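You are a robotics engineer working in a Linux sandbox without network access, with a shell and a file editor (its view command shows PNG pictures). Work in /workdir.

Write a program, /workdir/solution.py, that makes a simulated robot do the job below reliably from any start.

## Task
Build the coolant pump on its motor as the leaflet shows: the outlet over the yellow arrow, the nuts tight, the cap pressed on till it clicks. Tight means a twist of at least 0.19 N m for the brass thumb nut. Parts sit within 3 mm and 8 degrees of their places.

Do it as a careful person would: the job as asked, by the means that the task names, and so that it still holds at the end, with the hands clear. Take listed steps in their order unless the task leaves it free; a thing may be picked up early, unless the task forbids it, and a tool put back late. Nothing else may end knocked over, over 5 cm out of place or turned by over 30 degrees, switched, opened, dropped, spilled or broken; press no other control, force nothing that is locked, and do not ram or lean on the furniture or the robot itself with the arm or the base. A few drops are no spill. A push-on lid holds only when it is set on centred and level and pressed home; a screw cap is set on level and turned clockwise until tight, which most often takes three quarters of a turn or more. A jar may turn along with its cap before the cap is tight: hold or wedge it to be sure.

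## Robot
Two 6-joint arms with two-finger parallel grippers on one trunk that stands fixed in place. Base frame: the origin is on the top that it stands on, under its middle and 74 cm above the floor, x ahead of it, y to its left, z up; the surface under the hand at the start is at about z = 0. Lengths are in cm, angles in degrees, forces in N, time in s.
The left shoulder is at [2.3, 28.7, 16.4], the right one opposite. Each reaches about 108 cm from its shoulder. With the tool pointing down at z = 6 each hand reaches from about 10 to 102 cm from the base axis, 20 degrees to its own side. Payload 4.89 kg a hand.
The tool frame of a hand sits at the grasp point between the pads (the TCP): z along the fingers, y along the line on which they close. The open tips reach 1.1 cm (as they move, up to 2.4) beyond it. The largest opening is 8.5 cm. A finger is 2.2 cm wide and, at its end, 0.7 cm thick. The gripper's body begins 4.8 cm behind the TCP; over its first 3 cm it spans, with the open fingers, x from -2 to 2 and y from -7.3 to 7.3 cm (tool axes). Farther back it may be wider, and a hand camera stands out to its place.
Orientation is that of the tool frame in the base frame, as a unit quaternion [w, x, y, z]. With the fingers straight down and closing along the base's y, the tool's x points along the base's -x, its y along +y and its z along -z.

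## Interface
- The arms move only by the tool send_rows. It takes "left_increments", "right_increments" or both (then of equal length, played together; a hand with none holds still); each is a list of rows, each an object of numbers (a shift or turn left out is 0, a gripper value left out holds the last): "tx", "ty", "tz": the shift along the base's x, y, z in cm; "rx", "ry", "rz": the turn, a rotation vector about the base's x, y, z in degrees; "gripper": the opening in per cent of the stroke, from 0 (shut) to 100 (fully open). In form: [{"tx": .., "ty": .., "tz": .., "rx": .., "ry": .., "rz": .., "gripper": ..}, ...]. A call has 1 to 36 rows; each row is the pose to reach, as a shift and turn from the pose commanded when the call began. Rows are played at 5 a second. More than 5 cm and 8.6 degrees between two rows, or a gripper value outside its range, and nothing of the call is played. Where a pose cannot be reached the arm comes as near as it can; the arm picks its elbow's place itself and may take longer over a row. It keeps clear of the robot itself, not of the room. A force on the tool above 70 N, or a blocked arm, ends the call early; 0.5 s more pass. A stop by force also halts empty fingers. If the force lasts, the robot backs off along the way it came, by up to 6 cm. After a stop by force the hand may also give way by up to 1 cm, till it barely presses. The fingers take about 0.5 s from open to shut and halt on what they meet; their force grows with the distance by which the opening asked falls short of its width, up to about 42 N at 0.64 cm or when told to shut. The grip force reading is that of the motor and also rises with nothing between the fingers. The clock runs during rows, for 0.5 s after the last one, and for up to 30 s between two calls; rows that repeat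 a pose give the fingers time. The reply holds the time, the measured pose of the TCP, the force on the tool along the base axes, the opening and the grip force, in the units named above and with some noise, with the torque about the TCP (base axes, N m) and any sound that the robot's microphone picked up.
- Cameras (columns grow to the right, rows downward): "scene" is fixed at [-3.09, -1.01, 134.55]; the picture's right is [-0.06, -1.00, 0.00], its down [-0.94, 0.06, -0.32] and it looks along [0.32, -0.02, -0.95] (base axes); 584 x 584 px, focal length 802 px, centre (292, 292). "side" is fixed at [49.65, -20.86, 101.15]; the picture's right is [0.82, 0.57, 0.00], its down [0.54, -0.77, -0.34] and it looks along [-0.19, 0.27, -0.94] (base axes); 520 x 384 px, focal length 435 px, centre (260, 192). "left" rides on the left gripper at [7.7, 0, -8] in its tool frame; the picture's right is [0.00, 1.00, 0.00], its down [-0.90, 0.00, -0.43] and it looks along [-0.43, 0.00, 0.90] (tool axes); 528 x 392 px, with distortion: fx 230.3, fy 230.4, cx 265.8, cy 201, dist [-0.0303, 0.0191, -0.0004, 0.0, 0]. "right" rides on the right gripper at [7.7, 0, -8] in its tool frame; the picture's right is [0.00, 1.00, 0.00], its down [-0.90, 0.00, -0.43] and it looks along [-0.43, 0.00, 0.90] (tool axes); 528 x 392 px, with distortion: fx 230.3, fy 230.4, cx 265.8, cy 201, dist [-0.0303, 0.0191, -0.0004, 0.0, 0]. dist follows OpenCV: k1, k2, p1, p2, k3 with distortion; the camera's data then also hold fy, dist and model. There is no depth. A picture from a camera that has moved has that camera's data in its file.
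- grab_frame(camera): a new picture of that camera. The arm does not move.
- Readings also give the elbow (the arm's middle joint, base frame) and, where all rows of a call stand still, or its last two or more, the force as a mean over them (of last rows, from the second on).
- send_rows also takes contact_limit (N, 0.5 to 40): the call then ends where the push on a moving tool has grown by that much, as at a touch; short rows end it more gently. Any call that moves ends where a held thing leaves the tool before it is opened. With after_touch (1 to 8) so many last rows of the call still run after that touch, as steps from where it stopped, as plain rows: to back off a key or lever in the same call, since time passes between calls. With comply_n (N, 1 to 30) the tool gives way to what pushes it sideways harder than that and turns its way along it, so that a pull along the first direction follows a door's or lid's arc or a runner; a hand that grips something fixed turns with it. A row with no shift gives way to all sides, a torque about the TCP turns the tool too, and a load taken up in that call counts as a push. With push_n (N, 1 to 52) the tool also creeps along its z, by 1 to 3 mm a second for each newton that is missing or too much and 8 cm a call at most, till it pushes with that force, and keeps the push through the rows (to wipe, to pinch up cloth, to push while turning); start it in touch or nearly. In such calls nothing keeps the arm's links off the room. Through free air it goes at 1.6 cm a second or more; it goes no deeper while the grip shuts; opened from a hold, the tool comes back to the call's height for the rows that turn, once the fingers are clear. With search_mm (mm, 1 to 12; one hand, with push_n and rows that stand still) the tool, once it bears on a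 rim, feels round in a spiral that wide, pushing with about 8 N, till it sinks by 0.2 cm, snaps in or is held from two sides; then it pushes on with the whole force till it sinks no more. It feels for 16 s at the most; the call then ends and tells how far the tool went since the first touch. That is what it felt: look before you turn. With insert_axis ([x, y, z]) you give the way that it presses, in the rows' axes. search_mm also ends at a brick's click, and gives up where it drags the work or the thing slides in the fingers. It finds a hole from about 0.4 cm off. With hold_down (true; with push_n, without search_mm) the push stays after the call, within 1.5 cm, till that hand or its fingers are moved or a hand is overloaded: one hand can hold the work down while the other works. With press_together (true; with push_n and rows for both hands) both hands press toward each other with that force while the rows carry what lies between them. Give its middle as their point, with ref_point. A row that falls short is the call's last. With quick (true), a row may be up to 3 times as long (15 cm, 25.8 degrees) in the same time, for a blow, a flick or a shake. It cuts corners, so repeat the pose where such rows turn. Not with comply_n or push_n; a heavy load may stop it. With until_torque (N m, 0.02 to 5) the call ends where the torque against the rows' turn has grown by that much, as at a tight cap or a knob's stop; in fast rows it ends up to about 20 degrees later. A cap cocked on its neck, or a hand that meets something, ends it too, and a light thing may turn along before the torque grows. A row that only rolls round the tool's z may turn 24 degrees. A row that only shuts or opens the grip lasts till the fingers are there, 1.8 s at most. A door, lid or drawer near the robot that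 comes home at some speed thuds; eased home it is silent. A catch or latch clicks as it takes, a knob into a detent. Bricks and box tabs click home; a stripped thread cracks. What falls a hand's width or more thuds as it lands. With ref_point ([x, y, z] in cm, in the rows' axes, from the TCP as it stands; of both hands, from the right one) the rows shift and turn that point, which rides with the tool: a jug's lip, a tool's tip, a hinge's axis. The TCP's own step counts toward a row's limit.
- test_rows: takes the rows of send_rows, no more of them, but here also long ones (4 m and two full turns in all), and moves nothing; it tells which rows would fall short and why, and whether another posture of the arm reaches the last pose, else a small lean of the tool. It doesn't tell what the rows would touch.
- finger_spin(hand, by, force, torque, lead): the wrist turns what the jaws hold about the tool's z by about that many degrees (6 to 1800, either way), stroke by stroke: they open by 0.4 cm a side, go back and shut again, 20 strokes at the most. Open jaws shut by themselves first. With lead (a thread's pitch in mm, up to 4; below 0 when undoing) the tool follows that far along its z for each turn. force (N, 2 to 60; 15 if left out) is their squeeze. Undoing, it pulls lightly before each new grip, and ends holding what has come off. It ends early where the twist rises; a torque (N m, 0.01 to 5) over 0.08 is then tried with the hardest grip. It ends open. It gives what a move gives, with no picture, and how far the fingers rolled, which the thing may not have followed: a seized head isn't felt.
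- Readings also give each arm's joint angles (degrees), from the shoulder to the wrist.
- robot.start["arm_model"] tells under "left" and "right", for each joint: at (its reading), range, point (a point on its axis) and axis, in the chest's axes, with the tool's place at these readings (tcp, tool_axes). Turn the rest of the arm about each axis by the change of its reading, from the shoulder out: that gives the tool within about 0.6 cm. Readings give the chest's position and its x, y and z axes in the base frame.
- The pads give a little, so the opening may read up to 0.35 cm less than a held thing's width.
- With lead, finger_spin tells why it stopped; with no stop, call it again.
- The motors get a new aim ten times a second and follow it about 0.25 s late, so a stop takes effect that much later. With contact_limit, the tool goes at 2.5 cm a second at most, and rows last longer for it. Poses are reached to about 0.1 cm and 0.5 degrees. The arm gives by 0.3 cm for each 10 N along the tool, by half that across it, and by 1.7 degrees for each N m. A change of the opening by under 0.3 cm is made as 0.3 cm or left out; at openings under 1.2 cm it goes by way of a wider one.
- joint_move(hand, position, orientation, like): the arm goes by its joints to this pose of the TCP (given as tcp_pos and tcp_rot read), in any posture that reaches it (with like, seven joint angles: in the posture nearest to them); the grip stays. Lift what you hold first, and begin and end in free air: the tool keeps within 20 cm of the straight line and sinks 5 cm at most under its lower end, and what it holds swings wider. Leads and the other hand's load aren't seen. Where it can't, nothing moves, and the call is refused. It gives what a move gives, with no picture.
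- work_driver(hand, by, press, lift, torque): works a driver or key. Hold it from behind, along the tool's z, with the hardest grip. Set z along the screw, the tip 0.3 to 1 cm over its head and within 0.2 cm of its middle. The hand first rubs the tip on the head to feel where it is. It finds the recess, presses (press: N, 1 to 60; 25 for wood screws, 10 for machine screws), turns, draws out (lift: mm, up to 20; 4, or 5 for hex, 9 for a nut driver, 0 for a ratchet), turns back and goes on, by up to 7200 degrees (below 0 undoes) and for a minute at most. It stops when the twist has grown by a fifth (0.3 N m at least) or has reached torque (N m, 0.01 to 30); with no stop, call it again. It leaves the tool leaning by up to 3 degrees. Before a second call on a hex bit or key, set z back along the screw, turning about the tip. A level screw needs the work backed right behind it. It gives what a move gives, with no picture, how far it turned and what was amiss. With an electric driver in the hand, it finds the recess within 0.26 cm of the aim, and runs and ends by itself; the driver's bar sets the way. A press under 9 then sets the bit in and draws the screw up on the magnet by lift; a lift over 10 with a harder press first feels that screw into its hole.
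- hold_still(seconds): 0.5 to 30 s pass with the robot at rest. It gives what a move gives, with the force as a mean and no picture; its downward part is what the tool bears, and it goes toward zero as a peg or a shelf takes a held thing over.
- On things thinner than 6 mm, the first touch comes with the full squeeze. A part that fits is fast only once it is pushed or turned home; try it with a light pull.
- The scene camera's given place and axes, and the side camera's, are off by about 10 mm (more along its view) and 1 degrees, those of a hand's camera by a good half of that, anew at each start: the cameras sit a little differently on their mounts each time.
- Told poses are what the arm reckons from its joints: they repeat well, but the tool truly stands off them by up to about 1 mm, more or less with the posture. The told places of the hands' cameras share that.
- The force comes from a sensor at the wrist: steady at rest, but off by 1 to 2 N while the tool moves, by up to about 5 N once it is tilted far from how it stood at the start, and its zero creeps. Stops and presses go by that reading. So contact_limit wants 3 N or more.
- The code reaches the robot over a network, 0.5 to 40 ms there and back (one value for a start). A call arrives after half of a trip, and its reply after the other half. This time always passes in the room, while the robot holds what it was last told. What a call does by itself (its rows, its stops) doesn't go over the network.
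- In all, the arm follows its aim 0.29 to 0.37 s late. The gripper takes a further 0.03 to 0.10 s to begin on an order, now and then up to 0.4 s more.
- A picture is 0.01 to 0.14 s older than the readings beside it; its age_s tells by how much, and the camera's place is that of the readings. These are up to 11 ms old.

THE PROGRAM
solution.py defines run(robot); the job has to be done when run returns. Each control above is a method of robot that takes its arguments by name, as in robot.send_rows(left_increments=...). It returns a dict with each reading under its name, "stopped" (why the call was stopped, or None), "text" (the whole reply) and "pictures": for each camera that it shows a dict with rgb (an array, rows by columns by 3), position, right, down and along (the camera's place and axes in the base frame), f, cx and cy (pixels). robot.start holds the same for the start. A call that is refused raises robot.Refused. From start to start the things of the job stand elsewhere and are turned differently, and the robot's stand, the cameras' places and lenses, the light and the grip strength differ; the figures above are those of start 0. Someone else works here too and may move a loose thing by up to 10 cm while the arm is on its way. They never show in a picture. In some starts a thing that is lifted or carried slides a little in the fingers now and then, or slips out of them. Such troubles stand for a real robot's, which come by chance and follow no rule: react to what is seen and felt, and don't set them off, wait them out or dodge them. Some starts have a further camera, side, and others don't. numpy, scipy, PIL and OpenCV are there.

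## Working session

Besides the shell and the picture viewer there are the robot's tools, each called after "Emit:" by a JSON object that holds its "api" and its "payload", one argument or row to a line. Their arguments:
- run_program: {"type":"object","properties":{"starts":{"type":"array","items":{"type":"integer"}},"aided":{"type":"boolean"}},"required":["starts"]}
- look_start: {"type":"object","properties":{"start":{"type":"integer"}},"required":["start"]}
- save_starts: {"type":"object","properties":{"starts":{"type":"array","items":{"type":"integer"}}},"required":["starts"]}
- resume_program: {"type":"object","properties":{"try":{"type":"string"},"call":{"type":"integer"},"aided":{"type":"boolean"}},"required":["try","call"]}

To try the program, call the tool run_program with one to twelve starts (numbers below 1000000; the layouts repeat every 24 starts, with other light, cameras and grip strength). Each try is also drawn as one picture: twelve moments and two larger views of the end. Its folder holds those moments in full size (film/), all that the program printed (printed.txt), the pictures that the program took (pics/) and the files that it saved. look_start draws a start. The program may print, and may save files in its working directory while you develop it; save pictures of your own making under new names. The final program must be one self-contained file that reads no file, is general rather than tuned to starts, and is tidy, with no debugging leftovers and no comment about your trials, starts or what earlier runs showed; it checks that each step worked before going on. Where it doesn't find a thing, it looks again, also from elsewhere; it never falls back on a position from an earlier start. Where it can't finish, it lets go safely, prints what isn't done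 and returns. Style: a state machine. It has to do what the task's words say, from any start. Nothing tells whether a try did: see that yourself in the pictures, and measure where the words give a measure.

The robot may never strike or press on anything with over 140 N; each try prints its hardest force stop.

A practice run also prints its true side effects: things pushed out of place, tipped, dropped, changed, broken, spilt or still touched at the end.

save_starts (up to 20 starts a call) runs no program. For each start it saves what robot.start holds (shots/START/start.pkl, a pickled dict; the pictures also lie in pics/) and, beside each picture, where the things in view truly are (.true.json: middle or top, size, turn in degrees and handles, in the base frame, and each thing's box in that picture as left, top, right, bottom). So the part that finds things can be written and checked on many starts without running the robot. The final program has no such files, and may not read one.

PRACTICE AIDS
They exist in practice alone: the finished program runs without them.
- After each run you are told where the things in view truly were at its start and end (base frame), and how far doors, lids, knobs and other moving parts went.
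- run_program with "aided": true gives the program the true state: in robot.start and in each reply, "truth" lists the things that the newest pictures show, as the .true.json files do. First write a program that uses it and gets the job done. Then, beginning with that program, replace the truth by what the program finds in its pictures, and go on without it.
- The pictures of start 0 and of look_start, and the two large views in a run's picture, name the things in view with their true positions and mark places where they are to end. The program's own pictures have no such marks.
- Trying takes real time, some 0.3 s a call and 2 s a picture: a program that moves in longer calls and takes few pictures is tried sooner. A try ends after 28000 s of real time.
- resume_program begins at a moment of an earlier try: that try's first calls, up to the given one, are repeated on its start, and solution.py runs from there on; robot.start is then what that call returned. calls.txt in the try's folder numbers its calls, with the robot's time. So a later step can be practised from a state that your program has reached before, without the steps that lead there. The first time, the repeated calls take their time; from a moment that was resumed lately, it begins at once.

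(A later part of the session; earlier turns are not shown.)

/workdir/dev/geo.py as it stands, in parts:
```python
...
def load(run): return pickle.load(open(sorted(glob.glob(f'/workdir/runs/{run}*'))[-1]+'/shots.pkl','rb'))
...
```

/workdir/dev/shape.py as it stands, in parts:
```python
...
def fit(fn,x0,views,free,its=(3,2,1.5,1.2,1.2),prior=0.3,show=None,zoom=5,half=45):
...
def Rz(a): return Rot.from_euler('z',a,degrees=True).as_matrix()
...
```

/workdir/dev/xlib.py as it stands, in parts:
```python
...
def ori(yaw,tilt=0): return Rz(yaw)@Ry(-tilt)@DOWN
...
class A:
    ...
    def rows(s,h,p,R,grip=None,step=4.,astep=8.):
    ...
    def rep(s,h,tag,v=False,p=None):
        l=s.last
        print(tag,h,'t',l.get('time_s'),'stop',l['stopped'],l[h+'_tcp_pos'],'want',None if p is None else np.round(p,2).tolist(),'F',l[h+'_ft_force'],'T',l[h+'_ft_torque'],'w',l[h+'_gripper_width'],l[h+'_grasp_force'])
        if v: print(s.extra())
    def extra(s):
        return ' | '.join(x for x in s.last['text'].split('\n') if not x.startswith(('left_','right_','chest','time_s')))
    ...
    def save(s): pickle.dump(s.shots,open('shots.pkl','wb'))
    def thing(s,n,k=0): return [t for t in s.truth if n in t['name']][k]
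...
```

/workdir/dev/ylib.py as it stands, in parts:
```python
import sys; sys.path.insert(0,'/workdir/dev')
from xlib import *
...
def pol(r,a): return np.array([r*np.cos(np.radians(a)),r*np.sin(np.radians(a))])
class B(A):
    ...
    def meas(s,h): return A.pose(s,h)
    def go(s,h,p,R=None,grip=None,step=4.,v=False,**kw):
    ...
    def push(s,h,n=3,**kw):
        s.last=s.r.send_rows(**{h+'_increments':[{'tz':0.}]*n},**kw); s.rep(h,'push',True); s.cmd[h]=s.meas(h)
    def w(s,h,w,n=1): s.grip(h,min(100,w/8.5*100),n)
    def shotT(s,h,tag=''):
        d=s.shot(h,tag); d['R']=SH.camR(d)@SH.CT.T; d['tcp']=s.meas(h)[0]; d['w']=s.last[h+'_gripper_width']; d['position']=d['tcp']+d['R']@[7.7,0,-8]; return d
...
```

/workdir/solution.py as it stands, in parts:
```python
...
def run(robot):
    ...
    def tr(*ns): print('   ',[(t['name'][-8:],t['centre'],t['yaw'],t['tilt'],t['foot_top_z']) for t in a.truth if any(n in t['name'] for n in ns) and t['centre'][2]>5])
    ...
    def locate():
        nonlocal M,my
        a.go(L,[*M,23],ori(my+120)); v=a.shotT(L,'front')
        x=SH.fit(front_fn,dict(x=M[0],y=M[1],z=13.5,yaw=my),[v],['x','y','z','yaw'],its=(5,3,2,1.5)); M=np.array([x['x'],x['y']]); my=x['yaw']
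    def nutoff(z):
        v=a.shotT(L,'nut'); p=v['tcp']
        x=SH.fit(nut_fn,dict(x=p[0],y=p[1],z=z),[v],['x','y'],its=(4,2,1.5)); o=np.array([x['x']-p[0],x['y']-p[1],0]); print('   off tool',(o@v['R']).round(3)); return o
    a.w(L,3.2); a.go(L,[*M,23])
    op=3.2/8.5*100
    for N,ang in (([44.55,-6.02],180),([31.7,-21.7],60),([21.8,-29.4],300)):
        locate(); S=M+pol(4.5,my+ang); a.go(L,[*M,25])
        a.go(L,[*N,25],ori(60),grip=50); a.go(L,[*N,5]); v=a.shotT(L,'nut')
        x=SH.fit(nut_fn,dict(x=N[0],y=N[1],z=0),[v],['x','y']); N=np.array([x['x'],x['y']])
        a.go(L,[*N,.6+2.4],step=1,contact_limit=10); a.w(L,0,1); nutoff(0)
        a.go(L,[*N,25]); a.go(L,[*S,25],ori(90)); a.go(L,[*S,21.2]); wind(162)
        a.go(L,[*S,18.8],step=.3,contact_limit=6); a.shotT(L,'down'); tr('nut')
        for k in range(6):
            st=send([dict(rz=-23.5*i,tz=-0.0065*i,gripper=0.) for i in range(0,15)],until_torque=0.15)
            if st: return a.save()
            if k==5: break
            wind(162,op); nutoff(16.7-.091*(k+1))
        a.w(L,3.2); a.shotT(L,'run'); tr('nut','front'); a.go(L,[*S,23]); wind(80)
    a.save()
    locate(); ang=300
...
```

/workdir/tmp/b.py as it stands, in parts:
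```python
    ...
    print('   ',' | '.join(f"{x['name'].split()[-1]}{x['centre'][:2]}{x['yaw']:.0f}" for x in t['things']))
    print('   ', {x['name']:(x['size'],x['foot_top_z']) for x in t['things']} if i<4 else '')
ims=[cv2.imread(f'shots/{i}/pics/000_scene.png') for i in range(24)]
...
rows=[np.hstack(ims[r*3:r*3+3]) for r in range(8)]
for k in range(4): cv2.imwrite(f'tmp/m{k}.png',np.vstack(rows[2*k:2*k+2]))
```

Emit:
{"api": "resume_program", "payload": {
  "try": "011_start0",
  "call": 138,
  "aided": true
}}

```text
start 0: the program ran to its end; ended at 190 s after 24 calls; force stops 0; side effects: pump nut0 is still touched; picture: runs/016_start0/film.png
truly, at the start (base frame, cm): pump motor middle [44.3, -22.5, 8.9], turned -116.0 degrees; white rear casing middle [36.2, -8.8, 2.1], turned -138.0 degrees; ceramic spindle middle [30.8, 26.5, 3.4], turned -68.0 degrees; carbon thrust ring middle [30.6, 21.6, 1.7], turned -68.0 degrees; carbon thrust ring middle [34.5, 23.2, 1.7], turned -68.0 degrees; green impeller middle [27.5, -1.5, 1.5], turned 87.0 degrees; red casing seal middle [34.9, 16.3, 1.6], turned -68.0 degrees; black front casing middle [20.2, -16.2, 2.3], turned -163.0 degrees; brass inlet strainer middle [23.0, 5.8, 1.1], turned -51.0 degrees; brass thumb nut middle [44.5, -6.0, 0.8], turned -74.0 degrees; brass thumb nut middle [31.7, -21.7, 0.8], turned 28.0 degrees; brass thumb nut middle [21.8, -29.4, 0.8], turned -66.0 degrees; orange inlet cap middle [44.9, 0.2, 0.9], turned -149.0 degrees; pump leaflet middle [67.5, 0.9, 13.3], turned -97.0 degrees; pump parts board middle [32.3, 22.8, 1.1], turned -68.0 degrees
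truly, at the end (base frame, cm): pump motor middle [44.3, -22.5, 8.9], turned -116.0 degrees; white rear casing middle [43.5, -22.9, 11.6], turned -131.0 degrees; carbon thrust ring middle [43.5, -23.0, 14.4], turned -85.0 degrees; green impeller middle [43.5, -23.0, 12.7], turned 91.0 degrees; red casing seal middle [43.5, -22.8, 13.3], turned -28.0 degrees; black front casing middle [44.2, -23.9, 15.8], turned -116.0 degrees; brass inlet strainer middle [23.0, 5.8, 1.1], turned -51.0 degrees; brass thumb nut middle [43.3, -18.3, 17.4], turned -133.0 degrees; brass thumb nut middle [31.7, -21.7, 0.8], turned 28.0 degrees; brass thumb nut middle [21.8, -29.4, 0.8], turned -66.0 degrees; orange inlet cap middle [44.9, 0.2, 0.9], turned -149.0 degrees; pump leaflet middle [67.5, 0.9, 13.3], turned -97.0 degrees
 T [-0.06, 0.01, 0.0] w 3.23 0.2
go left t 160.5 stop None [44.57, -6.03, 24.94] want [44.55, -6.02, 25.0] F [0.2, -0.1, 0.0] T [0.02, 0.02, 0.03] w 4.22 0.0
go left t 162.1 stop None [44.56, -6.04, 5.03] want [44.55, -6.02, 5.0] F [-0.7, -0.3, 0.6] T [0.03, -0.07, 0.02] w 4.22 0.0
x=44.567(0.008) y=-5.997(0.009) | med 0.203 85
go left t 163.6 stop None [44.52, -6.0, 3.04] want [44.57, -6.0, 3.0] F [0.5, 0.3, 0.2] T [-0.06, 0.08, 0.04] w 4.22 0.0
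grip left t 165.3 stop None [44.59, -6.0, 3.04] want None F [-0.1, 0.5, 0.0] T [-0.07, 0.03, 0.02] w 2.48 42.4
left joints allow a turn about the tool's z of: [270.0, -70.0]
x=44.653(0.008) y=-5.994(0.008) | med 0.172 65
   off tool [-0.036 -0.051 -0.   ]
go left t 167.2 stop None [44.54, -5.99, 25.05] want [44.57, -6.0, 25.0] F [0.2, 0.2, -0.9] T [-0.04, 0.04, 0.01] w 2.48 41.7
go left t 168.7 stop None [43.17, -18.44, 25.04] want [43.2, -18.4, 25.0] F [-0.2, 0.6, -0.6] T [-0.08, -0.01, 0.03] w 2.48 41.3
go left t 169.5 stop None [43.23, -18.45, 21.15] want [43.2, -18.4, 21.2] F [-0.1, 0.3, -0.1] T [-0.07, 0.01, 0.02] w 2.48 41.7
rows left t 170.6 stop None [43.21, -18.45, 21.18] want None F [-0.3, 0.2, -0.8] T [-0.03, 0.0, 0.01] w 2.48 41.6
  j7 162.2 real 1.0
go left t 172.0 stop stopped in row 4 (left hand): the force on the tool changed by as much as was asked; the commanded pose now lies on the row's line, as far along as the tool got [43.27, -18.41, 20.66] want [43.2, -18.4, 18.8] F [0.7, 0.8, -1.0] T [-0.05, 0.05, 0.0] w 2.48 41.0
    [('humb nut', [43.2, -18.4, 18.4], -21.0, 0, [17.6, 19.1])]
rows left t 175.6 stop None [43.26, -18.4, 20.63] want None F [0.5, 0.4, -1.1] T [-0.01, 0.04, 0.0] w 2.44 42.0
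  j7 -166.3 real 17.3
rows left t 179.5 stop None [43.25, -18.42, 20.61] want None F [-0.1, -0.1, -0.7] T [0.02, 0.02, 0.01] w 3.23 0.1
  j7 161.5 real 3.4
x=43.312(0.007) y=-18.238(0.008) | med 0.228 83
   off tool [-0.141 -0.131 -0.001]
rows left t 183.4 stop None [43.17, -18.39, 20.58] want None F [-0.7, -0.1, 2.0] T [-0.02, 0.09, 0.06] w 0.0 33.5
  j7 -167.8 real 9.1
rows left t 187.6 stop None [43.17, -18.4, 20.53] want None F [0.4, -0.2, -0.4] T [0.01, 0.08, 0.03] w 3.2 0.1
  j7 162.3 real 4.5
x=43.263(0.009) y=-18.163(0.009) | med 0.268 81
   off tool [-0.176 -0.184 -0.001]
rows left t 189.5 stop stopped in row 3 (left hand): the held thing left the tool; the commanded pose is now the measured one [43.22, -18.39, 20.57] want None F [0.1, 0.1, 0.4] T [-0.03, 0.03, 0.01] w 0.0 33.2
  j7 120.0 real 7.4
```

```bash
cd /workdir; cut -c1-400 runs/016*/printed.txt | grep -v 'joints allow' | grep -v '^go' | sed 's/want None//; s/stop None//; s/rows left//' | awk '/^  j7|off tool/{printf "%s",$0; next}/^x=/{next}{printf "\n%s",$0}'
```

```text
grip left t 155.8  [43.51, -22.86, 18.68]  F [0.5, 0.3, 0.2] T [-0.05, 0.08, 0.04] w 3.23 0.0
grip left t 165.3  [44.59, -6.0, 3.04]  F [-0.1, 0.5, 0.0] T [-0.07, 0.03, 0.02] w 2.48 42.4   off tool [-0.036 -0.051 -0.   ]
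 t 170.6  [43.21, -18.45, 21.18]  F [-0.3, 0.2, -0.8] T [-0.03, 0.0, 0.01] w 2.48 41.6  j7 162.2 real 1.0
    [('humb nut', [43.2, -18.4, 18.4], -21.0, 0, [17.6, 19.1])]
 t 175.6  [43.26, -18.4, 20.63]  F [0.5, 0.4, -1.1] T [-0.01, 0.04, 0.0] w 2.44 42.0  j7 -166.3 real 17.3
 t 179.5  [43.25, -18.42, 20.61]  F [-0.1, -0.1, -0.7] T [0.02, 0.02, 0.01] w 3.23 0.1  j7 161.5 real 3.4   off tool [-0.141 -0.131 -0.001]
 t 183.4  [43.17, -18.39, 20.58]  F [-0.7, -0.1, 2.0] T [-0.02, 0.09, 0.06] w 0.0 33.5  j7 -167.8 real 9.1
 t 187.6  [43.17, -18.4, 20.53]  F [0.4, -0.2, -0.4] T [0.01, 0.08, 0.03] w 3.2 0.1  j7 162.3 real 4.5   off tool [-0.176 -0.184 -0.001]
 t 189.5 stop stopped in row 3 (left hand): the held thing left the tool; the commanded pose is now the measured one [43.22, -18.39, 20.57]  F [0.1, 0.1, 0.4] T [-0.03, 0.03, 0.01] w 0.0 33.2  j7 120.0 real 7.4
```

```bash
cd /workdir; python3 - <<'EOF'
s=open('solution.py').read()
s=s.replace("a.go(L,[*S,18.8],step=.3,contact_limit=6); a.shotT(L,'down'); tr('nut')","""for k in range(4):
            a.go(L,[*S,18.8],step=.3,contact_limit=6); S=a.meas(L)[0][:2]
            if a.meas(L)[0][2]<19.85: break
        else: return a.save()
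        a.shotT(L,'down'); tr('nut')""")
s=s.replace("locate(); S=M+pol(4.5,my+ang); a.go(L,[*M,25])","locate(); S=M+pol(4.5,my+ang)+[.03,.06]; a.go(L,[*M,25])")
open('solution.py','w').write(s)
EOF
```

```text
(no output)
```

Emit:
{"api": "resume_program", "payload": {
  "try": "011_start0",
  "call": 138,
  "aided": true
}}

```text
start 0: the program ran to its end; ended at 306 s after 90 calls; force stops 0; side effects: none; picture: runs/017_start0/film.png
truly, at the start (base frame, cm): pump motor middle [44.3, -22.5, 8.9], turned -116.0 degrees; white rear casing middle [36.2, -8.8, 2.1], turned -138.0 degrees; ceramic spindle middle [30.8, 26.5, 3.4], turned -68.0 degrees; carbon thrust ring middle [30.6, 21.6, 1.7], turned -68.0 degrees; carbon thrust ring middle [34.5, 23.2, 1.7], turned -68.0 degrees; green impeller middle [27.5, -1.5, 1.5], turned 87.0 degrees; red casing seal middle [34.9, 16.3, 1.6], turned -68.0 degrees; black front casing middle [20.2, -16.2, 2.3], turned -163.0 degrees; brass inlet strainer middle [23.0, 5.8, 1.1], turned -51.0 degrees; brass thumb nut middle [44.5, -6.0, 0.8], turned -74.0 degrees; brass thumb nut middle [31.7, -21.7, 0.8], turned 28.0 degrees; brass thumb nut middle [21.8, -29.4, 0.8], turned -66.0 degrees; orange inlet cap middle [44.9, 0.2, 0.9], turned -149.0 degrees; pump leaflet middle [67.5, 0.9, 13.3], turned -97.0 degrees; pump parts board middle [32.3, 22.8, 1.1], turned -68.0 degrees
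truly, at the end (base frame, cm): pump motor middle [44.3, -22.5, 8.9], turned -116.0 degrees; white rear casing middle [43.5, -22.9, 11.6], turned -131.0 degrees; red casing seal middle [43.5, -22.8, 13.3], turned -27.0 degrees; black front casing middle [44.3, -23.9, 15.8], turned -116.0 degrees; brass inlet strainer middle [23.0, 5.8, 1.1], turned -51.0 degrees; brass thumb nut middle [43.2, -18.3, 16.9], turned 170.0 degrees; brass thumb nut middle [47.6, -24.8, 16.9], turned -93.0 degrees; brass thumb nut middle [21.8, -29.4, 0.8], turned -66.0 degrees; orange inlet cap middle [44.9, 0.2, 0.9], turned -149.0 degrees; pump leaflet middle [67.5, 0.9, 13.3], turned -97.0 degrees
s z of: [0.0, -340.0]
    [('t casing', [44.3, -23.9, 15.8], -116.0, 0, [13.5, 18.1]), ('humb nut', [43.2, -18.3, 16.9], 170.0, 0, [16.1, 17.6]), ('humb nut', [47.6, -24.8, 16.9], -93.0, 0, [16.1, 17.6])]
go left t 283.0 stop None [47.62, -24.73, 23.0] want [47.6, -24.73, 23.0] F [0.5, -0.2, -0.6] T [0.02, 0.1, 0.01] w 3.17 0.0
rows left t 285.8 stop None [47.64, -24.76, 22.99] want None F [-0.2, 0.3, 0.0] T [-0.05, 0.01, 0.02] w 3.17 0.0
  j7 80.0 real 3.1
go left t 286.9 stop None [43.52, -22.85, 23.0] want [43.54, -22.86, 23.0] F [0.8, -0.2, -0.1] T [0.02, 0.13, 0.0] w 3.17 0.1
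x=43.560(0.012) y=-22.855(0.008) z=13.491(0.026) yaw=-85.478(0.117) | med 0.324 258
go left t 287.9 stop None [43.52, -22.89, 25.02] want [43.56, -22.86, 25.0] F [0.0, -0.2, -0.7] T [0.02, 0.02, 0.0] w 3.17 0.0
go left t 289.9 stop None [24.02, -28.75, 24.97] want [21.8, -29.4, 25.0] F [0.6, 0.3, -0.3] T [-0.03, 0.1, 0.03] w 4.29 0.1
go left t 290.7 stop None [24.04, -28.76, 24.66] want [21.8, -29.4, 5.0] F [0.4, 0.2, 0.3] T [-0.02, 0.09, 0.01] w 4.29 0.0
x=21.808(0.039) y=-29.402(0.036) | med 0.21 62
go left t 291.6 stop None [24.05, -28.76, 24.66] want [21.81, -29.4, 3.0] F [0.3, 0.2, 0.2] T [-0.02, 0.08, 0.01] w 4.29 0.1
grip left t 292.7 stop None [24.05, -28.76, 24.66] want None F [0.2, 0.3, 0.3] T [-0.03, 0.06, 0.02] w 0.0 25.8
left joints allow a turn about the tool's z of: [30.0, -50.0]
x=24.074(0.041) y=-28.613(0.081) | med 0.126 41
   off tool [-0.137  0.06  -0.001]
go left t 293.6 stop None [24.04, -28.72, 26.77] want [21.81, -29.4, 25.0] F [0.3, -0.2, -0.6] T [0.02, 0.06, 0.0] w 0.0 25.4
go left t 295.5 stop None [42.12, -24.65, 26.75] want [39.88, -25.35, 25.0] F [-0.2, 0.1, -0.4] T [-0.04, -0.02, 0.01] w 0.0 25.6
go left t 296.3 stop None [42.14, -24.68, 23.01] want [39.88, -25.35, 21.2] F [-0.3, 0.4, 0.8] T [-0.05, 0.0, 0.04] w 0.0 26.0
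rows left t 297.2 stop None [42.14, -24.68, 23.01] want None F [0.3, 0.5, 0.1] T [-0.09, 0.06, 0.01] w 0.0 25.1
  j7 162.0 real 0.8
go left t 299.4 stop None [42.13, -24.66, 20.55] want [39.88, -25.35, 18.8] F [0.2, 0.3, 0.2] T [-0.05, 0.04, 0.02] w 0.0 25.9
go left t 301.7 stop None [44.41, -23.94, 20.53] want [42.13, -24.66, 18.8] F [-0.1, -0.1, -0.4] T [0.01, 0.0, 0.01] w 0.0 25.7
go left t 303.9 stop None [46.65, -23.2, 20.56] want [44.41, -23.94, 18.8] F [-0.2, 0.0, -0.4] T [0.0, -0.02, 0.03] w 0.0 26.0
go left t 306.2 stop None [48.89, -22.5, 20.54] want [46.65, -23.2, 18.8] F [0.2, -0.3, 0.1] T [0.03, 0.03, -0.01] w 0.0 25.3
```

```bash
cd /workdir; cut -c1-400 runs/017*/printed.txt | grep -v 'joints allow' | grep -v '^go.*stop None' | sed 's/want None//; s/stop None//; s/rows left//; s/the force on the tool changed.*got//' | awk '/^  j7|off tool/{printf "%s",$0; next}/^x=/{next}{printf "\n%s",$0}'
```

```text
grip left t 155.8  [43.51, -22.86, 18.68]  F [0.3, -0.1, -0.1] T [0.0, 0.06, 0.04] w 3.23 0.0
grip left t 164.9  [44.56, -6.04, 3.01]  F [0.1, 0.1, 0.2] T [0.0, 0.03, 0.04] w 2.48 41.6   off tool [-0.053 -0.057 -0.   ]
 t 170.1  [43.18, -18.38, 21.16]  F [0.3, -0.1, 0.0] T [0.02, 0.06, 0.01] w 2.48 41.7  j7 162.2 real 1.0
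go left t 172.2 stop stopped in row 8 (left hand):  [43.29, -18.35, 19.72] want [43.24, -18.34, 18.8] F [0.6, 0.2, 1.0] T [-0.01, 0.03, 0.03] w 2.44 42.1
    [('humb nut', [43.2, -18.3, 17.4], -21.0, 0, [16.7, 18.2])]
 t 175.8  [43.27, -18.31, 19.61]  F [3.5, -0.4, -0.7] T [-0.04, 0.08, 0.04] w 2.44 41.5  j7 -166.9 real 14.0
 t 179.7  [43.21, -18.35, 19.64]  F [0.2, 0.2, -0.4] T [-0.04, 0.05, 0.01] w 3.23 0.1  j7 162.3 real 3.2   off tool [-0.008 -0.104 -0.   ]
 t 184.0  [43.27, -18.29, 19.58]  F [0.8, 0.4, 2.5] T [-0.05, 0.1, 0.04] w 2.41 42.1  j7 -166.9 real 15.0
 t 187.8  [43.25, -18.3, 19.55]  F [-0.1, 0.3, -0.4] T [-0.05, 0.02, 0.01] w 3.2 0.0  j7 162.2 real 2.9   off tool [-0.032 -0.067 -0.   ]
 t 191.8  [43.23, -18.3, 19.47]  F [0.4, 0.2, -0.2] T [-0.04, 0.03, 0.02] w 2.41 41.7  j7 -167.0 real 15.2
 t 195.8  [43.25, -18.32, 19.4]  F [-0.6, -0.3, -0.4] T [0.02, -0.05, 0.03] w 3.2 0.1  j7 161.9 real 3.2   off tool [-0.02  -0.064 -0.   ]
 t 199.7  [43.21, -18.27, 19.34]  F [0.2, 3.8, 0.5] T [0.06, 0.08, 0.03] w 2.41 41.4  j7 -167.0 real 14.3
 t 204.2  [43.22, -18.36, 19.33]  F [-0.2, -0.1, -0.5] T [0.0, 0.01, 0.0] w 3.2 0.1  j7 162.1 real 6.1   off tool [-0.041 -0.096 -0.   ]
 t 208.1  [43.28, -18.31, 19.25]  F [0.0, 0.1, -0.4] T [0.05, 0.01, 0.04] w 2.44 41.7  j7 -166.9 real 16.4
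 t 212.0  [43.27, -18.32, 19.28]  F [-0.1, -0.6, -0.3] T [0.07, 0.01, 0.0] w 3.23 0.0  j7 161.9 real 3.4   off tool [-0.036 -0.042 -0.   ]
 t 215.9  [43.27, -18.31, 19.16]  F [0.3, 0.7, 0.1] T [-0.03, 0.07, 0.03] w 2.48 42.2  j7 -167.1 real 15.9
grip left t 216.9  [43.24, -18.4, 19.16]  F [0.4, 0.3, 0.2] T [-0.06, 0.08, 0.01] w 3.17 0.0
    [('t casing', [44.2, -23.9, 15.8], -116.0, 0, [13.5, 18.1]), ('humb nut', [43.2, -18.3, 16.9], 170.0, 0, [16.1, 17.6])]
 t 220.7  [43.28, -18.41, 22.99]  F [0.0, 0.3, -0.5] T [-0.04, 0.01, 0.01] w 3.17 0.0  j7 80.0 real 2.0
grip left t 229.1  [31.79, -21.63, 3.03]  F [0.5, 0.1, 0.4] T [-0.02, 0.09, 0.03] w 2.41 41.4   off tool [ 0.025 -0.062  0.   ]
 t 234.5  [47.65, -24.72, 21.15]  F [0.4, 0.6, -0.4] T [-0.08, 0.06, 0.02] w 2.41 41.4  j7 161.9 real 1.8
go left t 235.9 stop stopped in row 4 (left hand):  [47.63, -24.76, 20.62] want [47.63, -24.73, 18.8] F [-0.1, 0.3, -0.9] T [-0.05, 0.07, 0.0] w 2.41 41.3
go left t 237.6 stop stopped in row 6 (left hand):  [47.6, -24.73, 19.72] want [47.63, -24.76, 18.8] F [0.4, -0.1, 0.3] T [0.01, 0.07, 0.02] w 2.41 40.9
    [('humb nut', [43.2, -18.3, 16.9], 170.0, 0, [16.1, 17.6]), ('humb nut', [47.6, -24.8, 17.4], 79.0, 0, [16.7, 18.2])]
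 t 241.3  [47.58, -24.74, 19.62]  F [-0.4, 1.0, 0.0] T [0.02, 0.03, 0.05] w 2.41 41.3  j7 -166.9 real 18.9
 t 245.2  [47.62, -24.72, 19.58]  F [-0.1, 0.3, -0.1] T [-0.07, 0.0, 0.02] w 3.2 0.0  j7 161.7 real 3.7   off tool [ 0.052 -0.048 -0.   ]
 t 249.1  [47.58, -24.74, 19.5]  F [-0.2, 1.2, 0.2] T [-0.03, 0.05, 0.04] w 2.41 41.1  j7 -167.1 real 18.9
 t 253.1  [47.59, -24.73, 19.53]  F [0.2, 0.3, -0.3] T [-0.06, 0.04, 0.01] w 3.2 0.1  j7 162.0 real 5.9   off tool [ 0.032 -0.07  -0.   ]
 t 257.1  [47.59, -24.74, 19.45]  F [0.2, 0.5, 0.2] T [0.0, 0.1, 0.04] w 2.44 41.6  j7 -167.2 real 16.8
 t 261.1  [47.6, -24.73, 19.44]  F [0.3, 0.0, 0.0] T [-0.01, 0.03, 0.01] w 3.23 0.0  j7 161.9 real 4.0   off tool [ 0.012 -0.059 -0.   ]
 t 265.0  [47.61, -24.75, 19.38]  F [0.5, 0.5, -0.4] T [0.0, 0.12, 0.03] w 2.48 41.9  j7 -167.0 real 19.9
 t 269.1  [47.63, -24.76, 19.36]  F [0.5, -0.7, 0.0] T [0.06, 0.08, 0.03] w 3.17 0.0  j7 162.1 real 4.4   off tool [-0.001 -0.055 -0.   ]
 t 273.1  [47.62, -24.76, 19.26]  F [0.3, 0.2, -0.2] T [-0.01, 0.08, 0.03] w 2.48 41.8  j7 -167.0 real 19.8
 t 277.1  [47.64, -24.76, 19.24]  F [0.2, 0.1, -0.6] T [-0.01, 0.04, 0.0] w 3.17 0.1  j7 162.2 real 3.9   off tool [ 0.019 -0.047 -0.   ]
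 t 281.0  [47.63, -24.77, 19.13]  F [0.0, 0.3, -0.2] T [-0.02, 0.03, 0.05] w 2.48 42.2  j7 -166.8 real 20.7
grip left t 282.1  [47.64, -24.77, 19.13]  F [0.1, 0.5, 0.0] T [-0.07, 0.03, 0.03] w 3.17 0.1
    [('t casing', [44.3, -23.9, 15.8], -116.0, 0, [13.5, 18.1]), ('humb nut', [43.2, -18.3, 16.9], 170.0, 0, [16.1, 17.6]), ('humb nut', [47.6, -24.8, 16.9], -93.0, 0, [16.1, 17.6])]
 t 285.8  [47.64, -24.76, 22.99]  F [-0.2, 0.3, 0.0] T [-0.05, 0.01, 0.02] w 3.17 0.0  j7 80.0 real 3.1
grip left t 292.7  [24.05, -28.76, 24.66]  F [0.2, 0.3, 0.3] T [-0.03, 0.06, 0.02] w 0.0 25.8   off tool [-0.137  0.06  -0.001]
 t 297.2  [42.14, -24.68, 23.01]  F [0.3, 0.5, 0.1] T [-0.09, 0.06, 0.01] w 0.0 25.1  j7 162.0 real 0.8
```

```bash
cd /workdir; grep -n ' 28[5-8]\.' runs/017*/calls.txt; cat > dev/zlib_.py <<'EOF'
import sys; sys.path.insert(0,'/workdir/dev')
from ylib import *
class C(B):
    def tr(a,*ns): print('   ',[(t['name'][-8:],t['centre'],t['yaw'],t['tilt'],t['foot_top_z']) for t in a.truth if any(n in t['name'] for n in ns) and t['centre'][2]>5])
    def j7(a,L): return a.last[L+'_joint angles'][6]
    def go(a,h,p,*r,**kw):
        st=B.go(a,h,p,*r,**kw)
        if not st and not kw.get('push_n') and np.linalg.norm(a.meas(h)[0]-p)>0.6: a.save(); raise SystemExit('fell short')
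        return st
    def send(a,L,rows,**kw):
        t=time.time(); p,R=a.cmd[L]
        a.last=a.r.send_rows(**{L+'_increments':rows},**kw); r=rows[-1]
        a.cmd[L]=a.meas(L) if a.last['stopped'] else (p+[r.get('tx',0),r.get('ty',0),r.get('tz',0)],Rz(r.get('rz',0))@R)
        a.rep(L,'rows'); print('  j7',a.j7(L),'real',round(time.time()-t,1),[x for x in a.extra().split(' | ') if 'joints allow' not in x]); return a.last['stopped']
    def wind(a,L,j,g=None):
        d=j-a.j7(L); n=int(abs(d)//23.5+1)
        a.send(L,([dict(gripper=g)] if g else [])+[dict(rz=d*i/n) for i in range(1,n+1)])
    def locate(a,L,M,my,yaw):
        a.go(L,[*M,23],ori(yaw)); v=a.shotT(L,'front')
        x=SH.fit(front_fn,dict(x=M[0],y=M[1],z=13.5,yaw=my),[v],['x','y','z','yaw'],its=(5,3,2,1.5)); return np.array([x['x'],x['y']]),x['yaw']
    def off(a,L,fn,z):
        v=a.shotT(L,'nut'); p=v['tcp']
        x=SH.fit(fn,dict(x=p[0],y=p[1],z=z),[v],['x','y'],its=(5,3,2,1.5)); o=np.array([x['x'],x['y'],0])-[*p[:2],0]; print('   off tool',(o@v['R']).round(3)); return np.array([x['x'],x['y']])
EOF
cat > solution.py <<'EOF'
import sys; sys.path.insert(0,'/workdir/dev')
from zlib_ import *
def run(robot):
    a=C(robot); L='right'
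    M=np.array([43.54,-22.86]); my=-85.6; op=3.2/8.5*100
    a.go('left',[*M,28]); a.go('left',[40,35,35],ori(0))
    a.go(L,[*M,28],ori(0),grip=50)
    M,my=a.locate(L,M,my,my+120); S=M+pol(4.5,my+300); a.go(L,[*M,25])
    N=np.array([21.8,-29.4])
    a.go(L,[*N,25],ori(90),grip=50); a.go(L,[*N,5]); N=a.off(L,nut_fn,0)
    a.go(L,[*N,.6+2.4],step=1,contact_limit=10); a.w(L,0,1); a.off(L,nut_fn,0)
    a.go(L,[*N,25]); a.go(L,[*S,25]); a.go(L,[*S,21.2]); a.wind(L,162)
    for k in range(4):
        a.go(L,[*S,18.8],step=.3,contact_limit=6); S=a.meas(L)[0][:2]
        if a.meas(L)[0][2]<19.85: break
    else: return a.save()
    a.shotT(L,'down'); a.tr('nut')
    for k in range(6):
        st=a.send(L,[dict(rz=-23.5*i,tz=-0.0065*i,gripper=0.) for i in range(0,15)],until_torque=0.15)
        if st: break
        a.wind(L,162,op); a.off(L,nut_fn,16.7-.091*(k+1))
    a.tr('nut','front'); a.w(L,0)
    for k in range(16):
        if a.j7(L)<-150: break
        a.send(L,[dict(rz=-10.*i) for i in (1,2,2)]); a.shotT(L,'t'); a.tr('nut','motor','front')
        if abs(a.last[L+'_ft_torque'][2])>0.33 or abs(a.thing('motor')['yaw']+116)>10: break
    a.w(L,3.2); a.shotT(L,'tight'); a.tr('nut','front','motor'); a.go(L,[*S,23])
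    a.save()
EOF
```

```text
211:211 285.8 s send_rows
212:212 286.9 s send_rows
213:213 286.9 s grab_frame
214:214 287.9 s send_rows
```

Emit:
{"api": "resume_program", "payload": {
  "try": "017_start0",
  "call": 212,
  "aided": true
}}

```text
start 0: the program crashed; ended at 301 s after 8 calls; force stops 0; side effects: none; picture: runs/018_start0/film.png
truly, at the start (base frame, cm): pump motor middle [44.3, -22.5, 8.9], turned -116.0 degrees; white rear casing middle [36.2, -8.8, 2.1], turned -138.0 degrees; ceramic spindle middle [30.8, 26.5, 3.4], turned -68.0 degrees; carbon thrust ring middle [30.6, 21.6, 1.7], turned -68.0 degrees; carbon thrust ring middle [34.5, 23.2, 1.7], turned -68.0 degrees; green impeller middle [27.5, -1.5, 1.5], turned 87.0 degrees; red casing seal middle [34.9, 16.3, 1.6], turned -68.0 degrees; black front casing middle [20.2, -16.2, 2.3], turned -163.0 degrees; brass inlet strainer middle [23.0, 5.8, 1.1], turned -51.0 degrees; brass thumb nut middle [44.5, -6.0, 0.8], turned -74.0 degrees; brass thumb nut middle [31.7, -21.7, 0.8], turned 28.0 degrees; brass thumb nut middle [21.8, -29.4, 0.8], turned -66.0 degrees; orange inlet cap middle [44.9, 0.2, 0.9], turned -149.0 degrees; pump leaflet middle [67.5, 0.9, 13.3], turned -97.0 degrees; pump parts board middle [32.3, 22.8, 1.1], turned -68.0 degrees
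truly, at the end (base frame, cm): pump motor middle [44.3, -22.5, 8.9], turned -116.0 degrees; white rear casing middle [43.5, -22.9, 11.6], turned -131.0 degrees; black front casing middle [44.3, -23.9, 15.8], turned -116.0 degrees; brass inlet strainer middle [23.0, 5.8, 1.1], turned -51.0 degrees; brass thumb nut middle [43.2, -18.3, 16.9], turned 170.0 degrees; brass thumb nut middle [47.6, -24.8, 16.9], turned -93.0 degrees; brass thumb nut middle [21.8, -29.4, 0.8], turned -66.0 degrees; orange inlet cap middle [44.9, 0.2, 0.9], turned -149.0 degrees; pump parts board middle [32.3, 22.8, 1.1], turned -68.0 degrees
go left t 287.9 stop None [43.54, -22.88, 27.98] want [43.54, -22.86, 28.0] F [0.0, -0.2, -0.7] T [0.02, 0.02, 0.0] w 3.17 0.0
go left t 291.8 stop None [40.01, 35.0, 34.98] want [40.0, 35.0, 35.0] F [0.7, -0.1, -0.1] T [0.01, 0.1, 0.02] w 3.17 0.1
go right t 294.3 stop None [43.45, -22.8, 28.0] want [43.54, -22.86, 28.0] F [0.0, -0.4, 0.0] T [0.05, -0.02, 0.0] w 4.29 0.1
go right t 295.9 stop None [43.51, -22.81, 23.01] want [43.54, -22.86, 23.0] F [0.1, -0.1, 0.3] T [0.02, 0.02, 0.01] w 4.29 0.0
x=43.469(0.011) y=-22.866(0.009) z=13.492(0.025) yaw=-85.655(0.115) | med 0.303 263
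go right t 297.0 stop None [43.45, -22.9, 24.95] want [43.47, -22.87, 25.0] F [0.0, -0.3, -0.5] T [0.06, 0.0, 0.0] w 4.29 0.0
go right t 299.1 stop None [21.78, -29.38, 24.94] want [21.8, -29.4, 25.0] F [0.0, -0.3, -0.2] T [0.05, -0.02, -0.01] w 4.29 0.1
go right t 300.6 stop None [21.76, -29.36, 12.11] want [21.8, -29.4, 5.0] F [0.3, -0.1, 0.4] T [0.0, 0.04, 0.01] w 4.29 0.1
fell short
```

```bash
cd /workdir; cut -c1-500 runs/018*/printed.txt | grep -v 'joints allow' | grep -v '^go.*stop None' | sed 's/want None//; s/stop None//; s/rows right//; s/the force on the tool changed.*got//' | awk '/^  j7|off tool/{printf "%s",$0; next}{printf "\n%s",$0}'
```

```text
x=43.469(0.011) y=-22.866(0.009) z=13.492(0.025) yaw=-85.655(0.115) | med 0.303 263
fell short
```

```bash
cd /workdir; python3 - <<'EOF'
import pickle,json,numpy as np
for n in (0,1,21):
    s=pickle.load(open(f'shots/{n}/start.pkl','rb'))
    print(n,[k for k in s])
    for h in('left','right'):
        m=s['arm_model'][h]
        print(h,{k:v for k,v in m.items() if k!='joints'})
        for j in m['joints']: print('  ',j)
    print(s['chest position'],s['chest axes'])
EOF
python3 - <<'EOF'
import json,glob
for n in range(24):
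    T={}
    for f in sorted(glob.glob(f'/workdir/shots/{n}/pics/*.true.json')):
        d=json.load(open(f)); d=d if isinstance(d,list) else d.get('things',d)
        for t in d: T[(t['name'],tuple(t['centre']))]=t
    print(n,' '.join(f"{k[0].split()[-1][:4] if 'casing' not in k[0].split()[-1] else k[0].split()[1][:4]}({k[1][0]:.0f},{k[1][1]:.0f}"+(f",{t['yaw']:.0f}°" if any(x in k[0] for x in('motor','leaflet','board')) else '')+")" for k,t in sorted(T.items()) if not any(x in k[0] for x in('ring','seal','spindle'))))
EOF
```

```text
0 ['stopped', 'text', 'time_s', 'left_tcp_pos', 'left_tcp_rot', 'left_ft_force', 'left_ft_torque', 'left_gripper_width', 'left_grasp_force', 'left_joint angles', 'left_elbow', 'right_tcp_pos', 'right_tcp_rot', 'right_ft_force', 'right_ft_torque', 'right_gripper_width', 'right_grasp_force', 'right_joint angles', 'right_elbow', 'chest position', 'chest axes', 'pictures', 'arm_model']
left {'at': [15.74, 6.48, 0.0, 88.16, 94.68, 90.0, 15.77], 'range': [[-170.0, 170.0], [-95.0, 112.0], [0.0, 0.0], [2.0, 164.0], [-66.0, 273.0], [-170.0, 170.0], [-175.0, 175.0]], 'point': [[6.0, 42.0, 0.0], [2.26, 28.72, 0.0], [2.26, 28.72, 0.0], [10.43, 40.02, 42.23], [48.03, 29.42, 39.06], [44.59, 17.2, 39.06], [54.22, 14.48, 29.06]], 'axis': [[0.0, 0.0, -1.0], [0.2713, 0.9625, 0.0], [0.0, 0.0, 0.0], [0.2713, 0.9625, 0.0], [-0.2713, -0.9625, 0.0], [0.9625, -0.2713, 0.0005], [-0.0005, 0.0002, 1.0]], 'slides': [False, False, False, False, False, False, False], 'tcp': [54.23, 14.48, 14.86], 'tool_axes': [[-1.0, -0.0005, -0.0005], [-0.0005, 1.0, -0.0002], [0.0005, -0.0002, -1.0]]}
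0 fron(20,-16) stra(23,6) nut(22,-29) nut(32,-22) nut(44,-6) impe(28,-2) cap(45,0) leaf(68,1,-97°) moto(44,-22,-116°) boar(32,23,-68°) rear(36,-9)
1 fron(23,-18) stra(51,22) nut(24,1) nut(32,20) nut(41,-21) impe(20,46) cap(40,2) leaf(70,7,-94°) moto(24,12,-93°) boar(41,34,-87°) rear(22,32)
2 fron(38,-14) stra(46,24) nut(14,-16) nut(32,4) nut(46,-30) impe(23,29) cap(20,-24) leaf(62,6,-87°) moto(19,9,-19°) boar(33,26,-91°) rear(23,40)
3 fron(10,-13) stra(41,19) nut(29,5) nut(47,-14) nut(49,4) impe(28,44) cap(34,-22) leaf(63,5,-93°) moto(29,16,78°) boar(36,39,-87°) rear(8,28)
4 fron(14,-29) stra(30,-2) nut(9,-10) nut(45,-13) nut(50,-43) impe(-5,11) cap(59,-35) leaf(55,2,-42°) moto(34,-22,14°) rear(22,-9)
5 fron(17,-17) stra(53,25) nut(29,-39) nut(35,-5) nut(42,1) impe(44,38) cap(43,-24) leaf(63,-3,-92°) moto(19,-0,49°) boar(34,15,-82°) rear(43,-13)
6 fron(15,-23) stra(7,5) nut(30,-37) nut(34,-12) nut(35,-4) impe(51,23) cap(27,-24) leaf(62,-6,-88°) moto(21,-8,85°) rear(39,45)
7 fron(14,-29) stra(29,17) nut(29,-2) nut(34,-20) nut(56,-23) impe(10,26) cap(34,-7) leaf(55,1,-47°) moto(20,-10,170°) rear(7,-14)
8 fron(32,-35) stra(8,-7) nut(18,-25) nut(39,-22) nut(49,-53) impe(8,19) cap(55,-39) leaf(48,-3,-55°) moto(23,-15,177°) rear(-4,-17)
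9 fron(18,-2) stra(43,43) nut(18,-14) nut(45,13) nut(48,8) impe(24,52) cap(30,0) leaf(62,20,-91°) moto(34,20,-179°) rear(14,22)
10 fron(19,-2) stra(41,24) nut(28,-2) nut(29,6) nut(45,1) impe(25,13) cap(31,-10) leaf(61,27,-85°) moto(24,26,88°) boar(35,39,-90°) rear(13,17)
11 fron(44,-36) stra(30,1) nut(29,-27) nut(31,-7) nut(44,-6) impe(23,8) cap(22,-18) leaf(62,9,-87°) moto(44,-20,-79°) boar(43,16,-75°) rear(28,26)
12 fron(28,-41) stra(31,4) nut(44,-42) nut(44,-17) nut(50,-19) impe(17,-25) cap(36,-0) leaf(51,7,-43°) moto(30,-10,-31°) boar(15,10,-44°) rear(12,-15)
13 fron(23,-14) stra(35,17) nut(36,0) nut(38,6) nut(46,8) impe(18,32) cap(37,-28) leaf(62,-2,-91°) moto(22,12,-32°) boar(30,32,-91°) rear(44,29)
14 fron(18,-32) stra(40,23) nut(35,-15) nut(36,-36) nut(36,-3) impe(28,-20) cap(27,-44) leaf(63,-25,-80°) moto(7,-15,146°) boar(27,12,-102°) rear(43,-30)
15 fron(41,-9) stra(55,33) nut(30,-5) nut(45,-23) nut(48,10) impe(21,29) cap(35,-22) leaf(63,-11,-86°) moto(17,4,85°) boar(37,13,-81°) rear(18,-8)
16 fron(35,-24) stra(27,9) nut(36,-36) nut(38,-7) nut(65,-21) impe(14,-6) cap(51,-21) leaf(52,3,-45°) moto(26,-9,39°) boar(16,6,-44°) rear(9,-12)
17 fron(39,-28) stra(34,-3) nut(27,-6) nut(32,-44) nut(56,-30) impe(21,21) cap(46,-16) leaf(51,10,-34°) moto(30,-16,133°) rear(-6,-8)
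18 fron(8,-20) stra(12,-12) nut(32,-19) nut(48,-30) nut(53,-37) impe(-3,-10) cap(36,-35) leaf(49,1,-47°) moto(27,-8,-132°) rear(19,14)
19 fron(26,-26) stra(45,-8) nut(41,-16) nut(46,-44) nut(50,-23) impe(9,12) cap(49,-17) leaf(64,-12,-89°) moto(22,2,62°) boar(37,19,-82°) rear(52,25)
20 fron(8,17) stra(39,10) nut(14,10) nut(21,-7) nut(26,-1) impe(46,49) cap(9,-4) leaf(53,0,-142°) moto(30,15,-135°) boar(46,31,-133°) rear(39,39)
21 fron(15,2) stra(27,28) nut(33,6) nut(34,-9) nut(36,-27) impe(18,24) cap(28,-5) leaf(68,0,-96°) moto(20,-32,-131°) boar(42,20,-90°) rear(42,-10)
22 fron(26,-20) stra(29,12) nut(29,-32) nut(41,-5) nut(47,-5) impe(28,38) cap(42,-34) leaf(65,-1,-106°) moto(27,-4,11°) boar(38,16,-93°) rear(40,33)
23 fron(31,-29) stra(28,-15) nut(25,-11) nut(37,-18) nut(43,-28) impe(20,8) cap(40,-36) leaf(49,5,-38°) moto(11,-15,80°) rear(-7,-9)Traceback (most recent call last):
  File "<stdin>", line 8, in <module>
KeyError: 'joints'
```

```bash
cd /workdir; python3 - <<'EOF'
import pickle,json,numpy as np
s=pickle.load(open(f'shots/0/start.pkl','rb')); print(s['arm_model']['right'])
for n in range(24):
    s=pickle.load(open(f'shots/{n}/start.pkl','rb'))
    m=s['arm_model']
    print(n,m['left']['point'][0],m['right']['point'][0],s['chest position'],s['left_joint angles'],s['right_joint angles'],list(s['pictures']), np.array(m['left']['range']).sum(),np.array(m['right']['range']).sum())
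EOF
ls runs/018_start0/film
```

```text
{'at': [-3.66, 3.44, 0.0, 90.33, 93.71, 89.99, -3.63], 'range': [[-170.0, 170.0], [-95.0, 112.0], [0.0, 0.0], [2.0, 164.0], [-66.0, 273.0], [-170.0, 170.0], [-175.0, 175.0]], 'point': [[6.0, -42.0, 0.0], [6.88, -28.23, 0.0], [6.88, -28.23, 0.0], [8.59, -41.46, 42.43], [47.63, -43.96, 39.85], [48.44, -31.29, 39.85], [58.41, -31.92, 29.84]], 'axis': [[0.0, 0.0, 1.0], [0.0638, 0.998, 0.0], [0.0, 0.0, 0.0], [0.0638, 0.998, 0.0], [-0.0638, -0.998, 0.0], [-0.998, 0.0638, 0.001], [-0.001, 0.0003, -1.0]], 'slides': [False, False, False, False, False, False, False], 'tcp': [58.39, -31.92, 15.63], 'tool_axes': [[-1.0, 0.0005, 0.001], [0.0005, 1.0, 0.0003], [-0.001, 0.0003, -1.0]]}
0 [6.0, 42.0, 0.0] [6.0, -42.0, 0.0] [-0.01, 0.02, 16.4] [15.7, 6.5, 0.0, 88.2, 94.7, 90.0, 15.8] [-3.7, 3.4, 0.0, 90.3, 93.7, 90.0, -3.6] ['scene', 'right', 'left', 'side'] 390.0 390.0
1 [6.0, 42.0, 0.0] [6.0, -42.0, 0.0] [0.0, 0.0, 16.41] [-41.0, -8.8, 0.0, 102.5, 93.7, 90.0, -41.0] [41.7, 8.7, 0.0, 84.6, 93.2, 89.9, 41.7] ['scene', 'right', 'left', 'side'] 390.0 390.0
2 [6.0, 42.0, 0.0] [6.0, -42.0, 0.0] [0.01, 0.01, 16.4] [10.9, 1.3, 0.0, 92.4, 93.6, 90.0, 10.9] [6.0, -3.5, 0.0, 88.8, 85.4, 89.9, 6.0] ['scene', 'right', 'left', 'side'] 390.0 390.0
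3 [6.0, 42.0, 0.0] [6.0, -42.0, 0.0] [0.0, 0.02, 16.4] [-25.9, -19.5, 0.0, 106.0, 86.6, 90.0, -25.9] [26.4, 18.4, 0.0, 68.9, 87.2, 90.0, 26.4] ['scene', 'right', 'left', 'side'] 390.0 390.0
4 [6.0, 42.0, 0.0] [6.0, -42.0, 0.0] [0.0, 0.01, 16.38] [33.2, 26.5, 0.0, 62.2, 88.7, 90.0, 33.2] [-20.8, -16.0, 0.0, 96.6, 80.7, 90.0, -20.9] ['scene', 'right', 'left', 'side'] 390.0 390.0
5 [6.0, 42.0, 0.0] [6.0, -42.0, 0.0] [0.01, 0.0, 16.42] [13.1, 3.6, 0.0, 82.4, 86.0, 90.0, 13.1] [-3.1, -1.4, 0.0, 88.6, 87.2, 90.0, -3.1] ['scene', 'right', 'left', 'side'] 390.0 390.0
6 [6.0, 42.0, 0.0] [6.0, -42.0, 0.0] [0.02, -0.02, 16.39] [8.1, -1.6, 0.0, 89.1, 87.4, 89.9, 8.1] [7.1, -2.6, 0.0, 89.4, 86.8, 90.0, 7.1] ['scene', 'right', 'left', 'side'] 390.0 390.0
7 [6.0, 42.0, 0.0] [6.0, -42.0, 0.0] [0.0, -0.01, 16.39] [25.5, 17.3, 0.0, 73.2, 90.5, 90.0, 25.5] [-3.3, -12.2, 0.0, 96.3, 84.1, 90.0, -3.4] ['scene', 'right', 'left', 'side'] 390.0 390.0
8 [6.0, 42.0, 0.0] [6.0, -42.0, 0.0] [0.01, -0.01, 16.42] [34.9, 14.9, 0.0, 67.2, 82.2, 90.0, 34.7] [-40.9, -3.8, 0.0, 88.0, 84.3, 90.0, -40.9] ['scene', 'right', 'left', 'side'] 390.0 390.0
9 [6.0, 42.0, 0.0] [6.0, -42.0, 0.0] [-0.0, 0.01, 16.38] [-73.0, -10.7, 0.0, 96.8, 86.1, 90.0, -73.1] [39.4, 5.8, 0.0, 86.9, 92.7, 90.0, 39.4] ['scene', 'right', 'left', 'side'] 390.0 390.0
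10 [6.0, 42.0, 0.0] [6.0, -42.0, 0.0] [0.0, 0.0, 16.4] [-9.6, -48.5, 0.0, 118.1, 69.7, 90.0, -9.6] [40.6, 7.3, 0.0, 78.5, 85.8, 90.0, 40.6] ['scene', 'right', 'left', 'side'] 390.0 390.0
11 [6.0, 42.0, 0.0] [6.0, -42.0, 0.0] [-0.01, 0.01, 16.38] [22.6, 14.1, 0.0, 70.0, 84.1, 90.0, 22.6] [-7.5, -15.6, 0.0, 97.3, 82.0, 89.9, -7.5] ['scene', 'right', 'left', 'side'] 390.0 390.0
12 [6.0, 42.0, 0.0] [6.0, -42.0, 0.0] [-0.01, 0.01, 16.39] [20.2, -2.6, 0.0, 96.9, 94.3, 90.0, 20.2] [0.4, -9.0, 0.0, 95.5, 86.5, 90.1, 0.4] ['scene', 'right', 'left', 'side'] 390.0 390.0
13 [6.0, 42.0, 0.0] [6.0, -42.0, 0.0] [-0.0, 0.01, 16.41] [-16.2, -12.2, 0.0, 95.1, 82.9, 90.0, -16.2] [23.9, 15.4, 0.0, 77.2, 92.7, 90.0, 23.9] ['scene', 'right', 'left', 'side'] 390.0 390.0
14 [6.0, 42.0, 0.0] [6.0, -42.0, 0.0] [0.0, 0.0, 16.4] [28.9, 21.3, 0.0, 68.2, 89.5, 90.0, 28.9] [-36.7, -7.6, 0.0, 95.1, 87.6, 90.0, -36.6] ['scene', 'right', 'left', 'side'] 390.0 390.0
15 [6.0, 42.0, 0.0] [6.0, -42.0, 0.0] [0.01, -0.02, 16.41] [5.1, -4.1, 0.0, 86.9, 82.7, 90.0, 5.1] [8.6, -0.7, 0.0, 98.3, 97.6, 90.0, 8.6] ['scene', 'right', 'left', 'side'] 390.0 390.0
16 [6.0, 42.0, 0.0] [6.0, -42.0, 0.0] [0.01, -0.0, 16.42] [25.2, 3.5, 0.0, 94.8, 98.2, 90.0, 25.2] [-13.7, 3.0, 0.0, 89.3, 92.4, 90.0, -13.7] ['scene', 'right', 'left', 'side'] 390.0 390.0
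17 [6.0, 42.0, 0.0] [6.0, -42.0, 0.0] [0.0, 0.01, 16.42] [28.9, 21.7, 0.0, 61.9, 83.6, 90.0, 28.9] [0.4, 14.6, 0.0, 84.4, 99.0, 90.0, 0.4] ['scene', 'right', 'left', 'side'] 390.0 390.0
18 [6.0, 42.0, 0.0] [6.0, -42.0, 0.0] [0.02, 0.01, 16.4] [40.3, 6.9, 0.0, 80.5, 87.5, 90.0, 40.4] [-31.6, 1.8, 0.0, 85.1, 86.8, 90.0, -31.6] ['scene', 'right', 'left', 'side'] 390.0 390.0
19 [6.0, 42.0, 0.0] [6.0, -42.0, 0.0] [0.01, -0.0, 16.4] [12.7, 3.1, 0.0, 88.5, 91.6, 90.0, 12.7] [6.6, -2.5, 0.0, 100.2, 97.6, 90.0, 6.6] ['scene', 'right', 'left', 'side'] 390.0 390.0
20 [6.0, 42.0, 0.0] [6.0, -42.0, 0.0] [0.01, -0.02, 16.41] [-30.0, -16.3, 0.0, 111.2, 94.9, 90.0, -30.0] [32.2, 11.2, 0.0, 79.8, 91.0, 90.0, 32.2] ['scene', 'right', 'left', 'side'] 390.0 390.0
21 [6.0, 42.0, 0.0] [6.0, -42.0, 0.0] [0.02, -0.01, 16.39] [18.9, 9.9, 0.0, 84.1, 93.9, 90.0, 18.9] [-4.8, -13.6, 0.0, 102.5, 88.9, 90.0, -4.7] ['scene', 'right', 'left', 'side'] 390.0 390.0
22 [6.0, 42.0, 0.0] [6.0, -42.0, 0.0] [0.01, -0.01, 16.39] [11.0, 8.1, 0.0, 87.9, 95.9, 90.1, 10.9] [2.1, -7.2, 0.0, 91.8, 84.6, 90.0, 2.1] ['scene', 'right', 'left', 'side'] 390.0 390.0
23 [6.0, 42.0, 0.0] [6.0, -42.0, 0.0] [0.01, -0.02, 16.4] [36.0, 16.1, 0.0, 80.3, 96.3, 90.0, 36.0] [0.4, 14.2, 0.0, 82.6, 97.0, 90.0, 0.4] ['scene', 'right', 'left', 'side'] 390.0 390.0
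00_155s.png
01_164s.png
02_176s.png
03_188s.png
04_200s.png
05_212s.png
06_224s.png
07_238s.png
08_253s.png
09_269s.png
10_286s.png
11_301s.png
```

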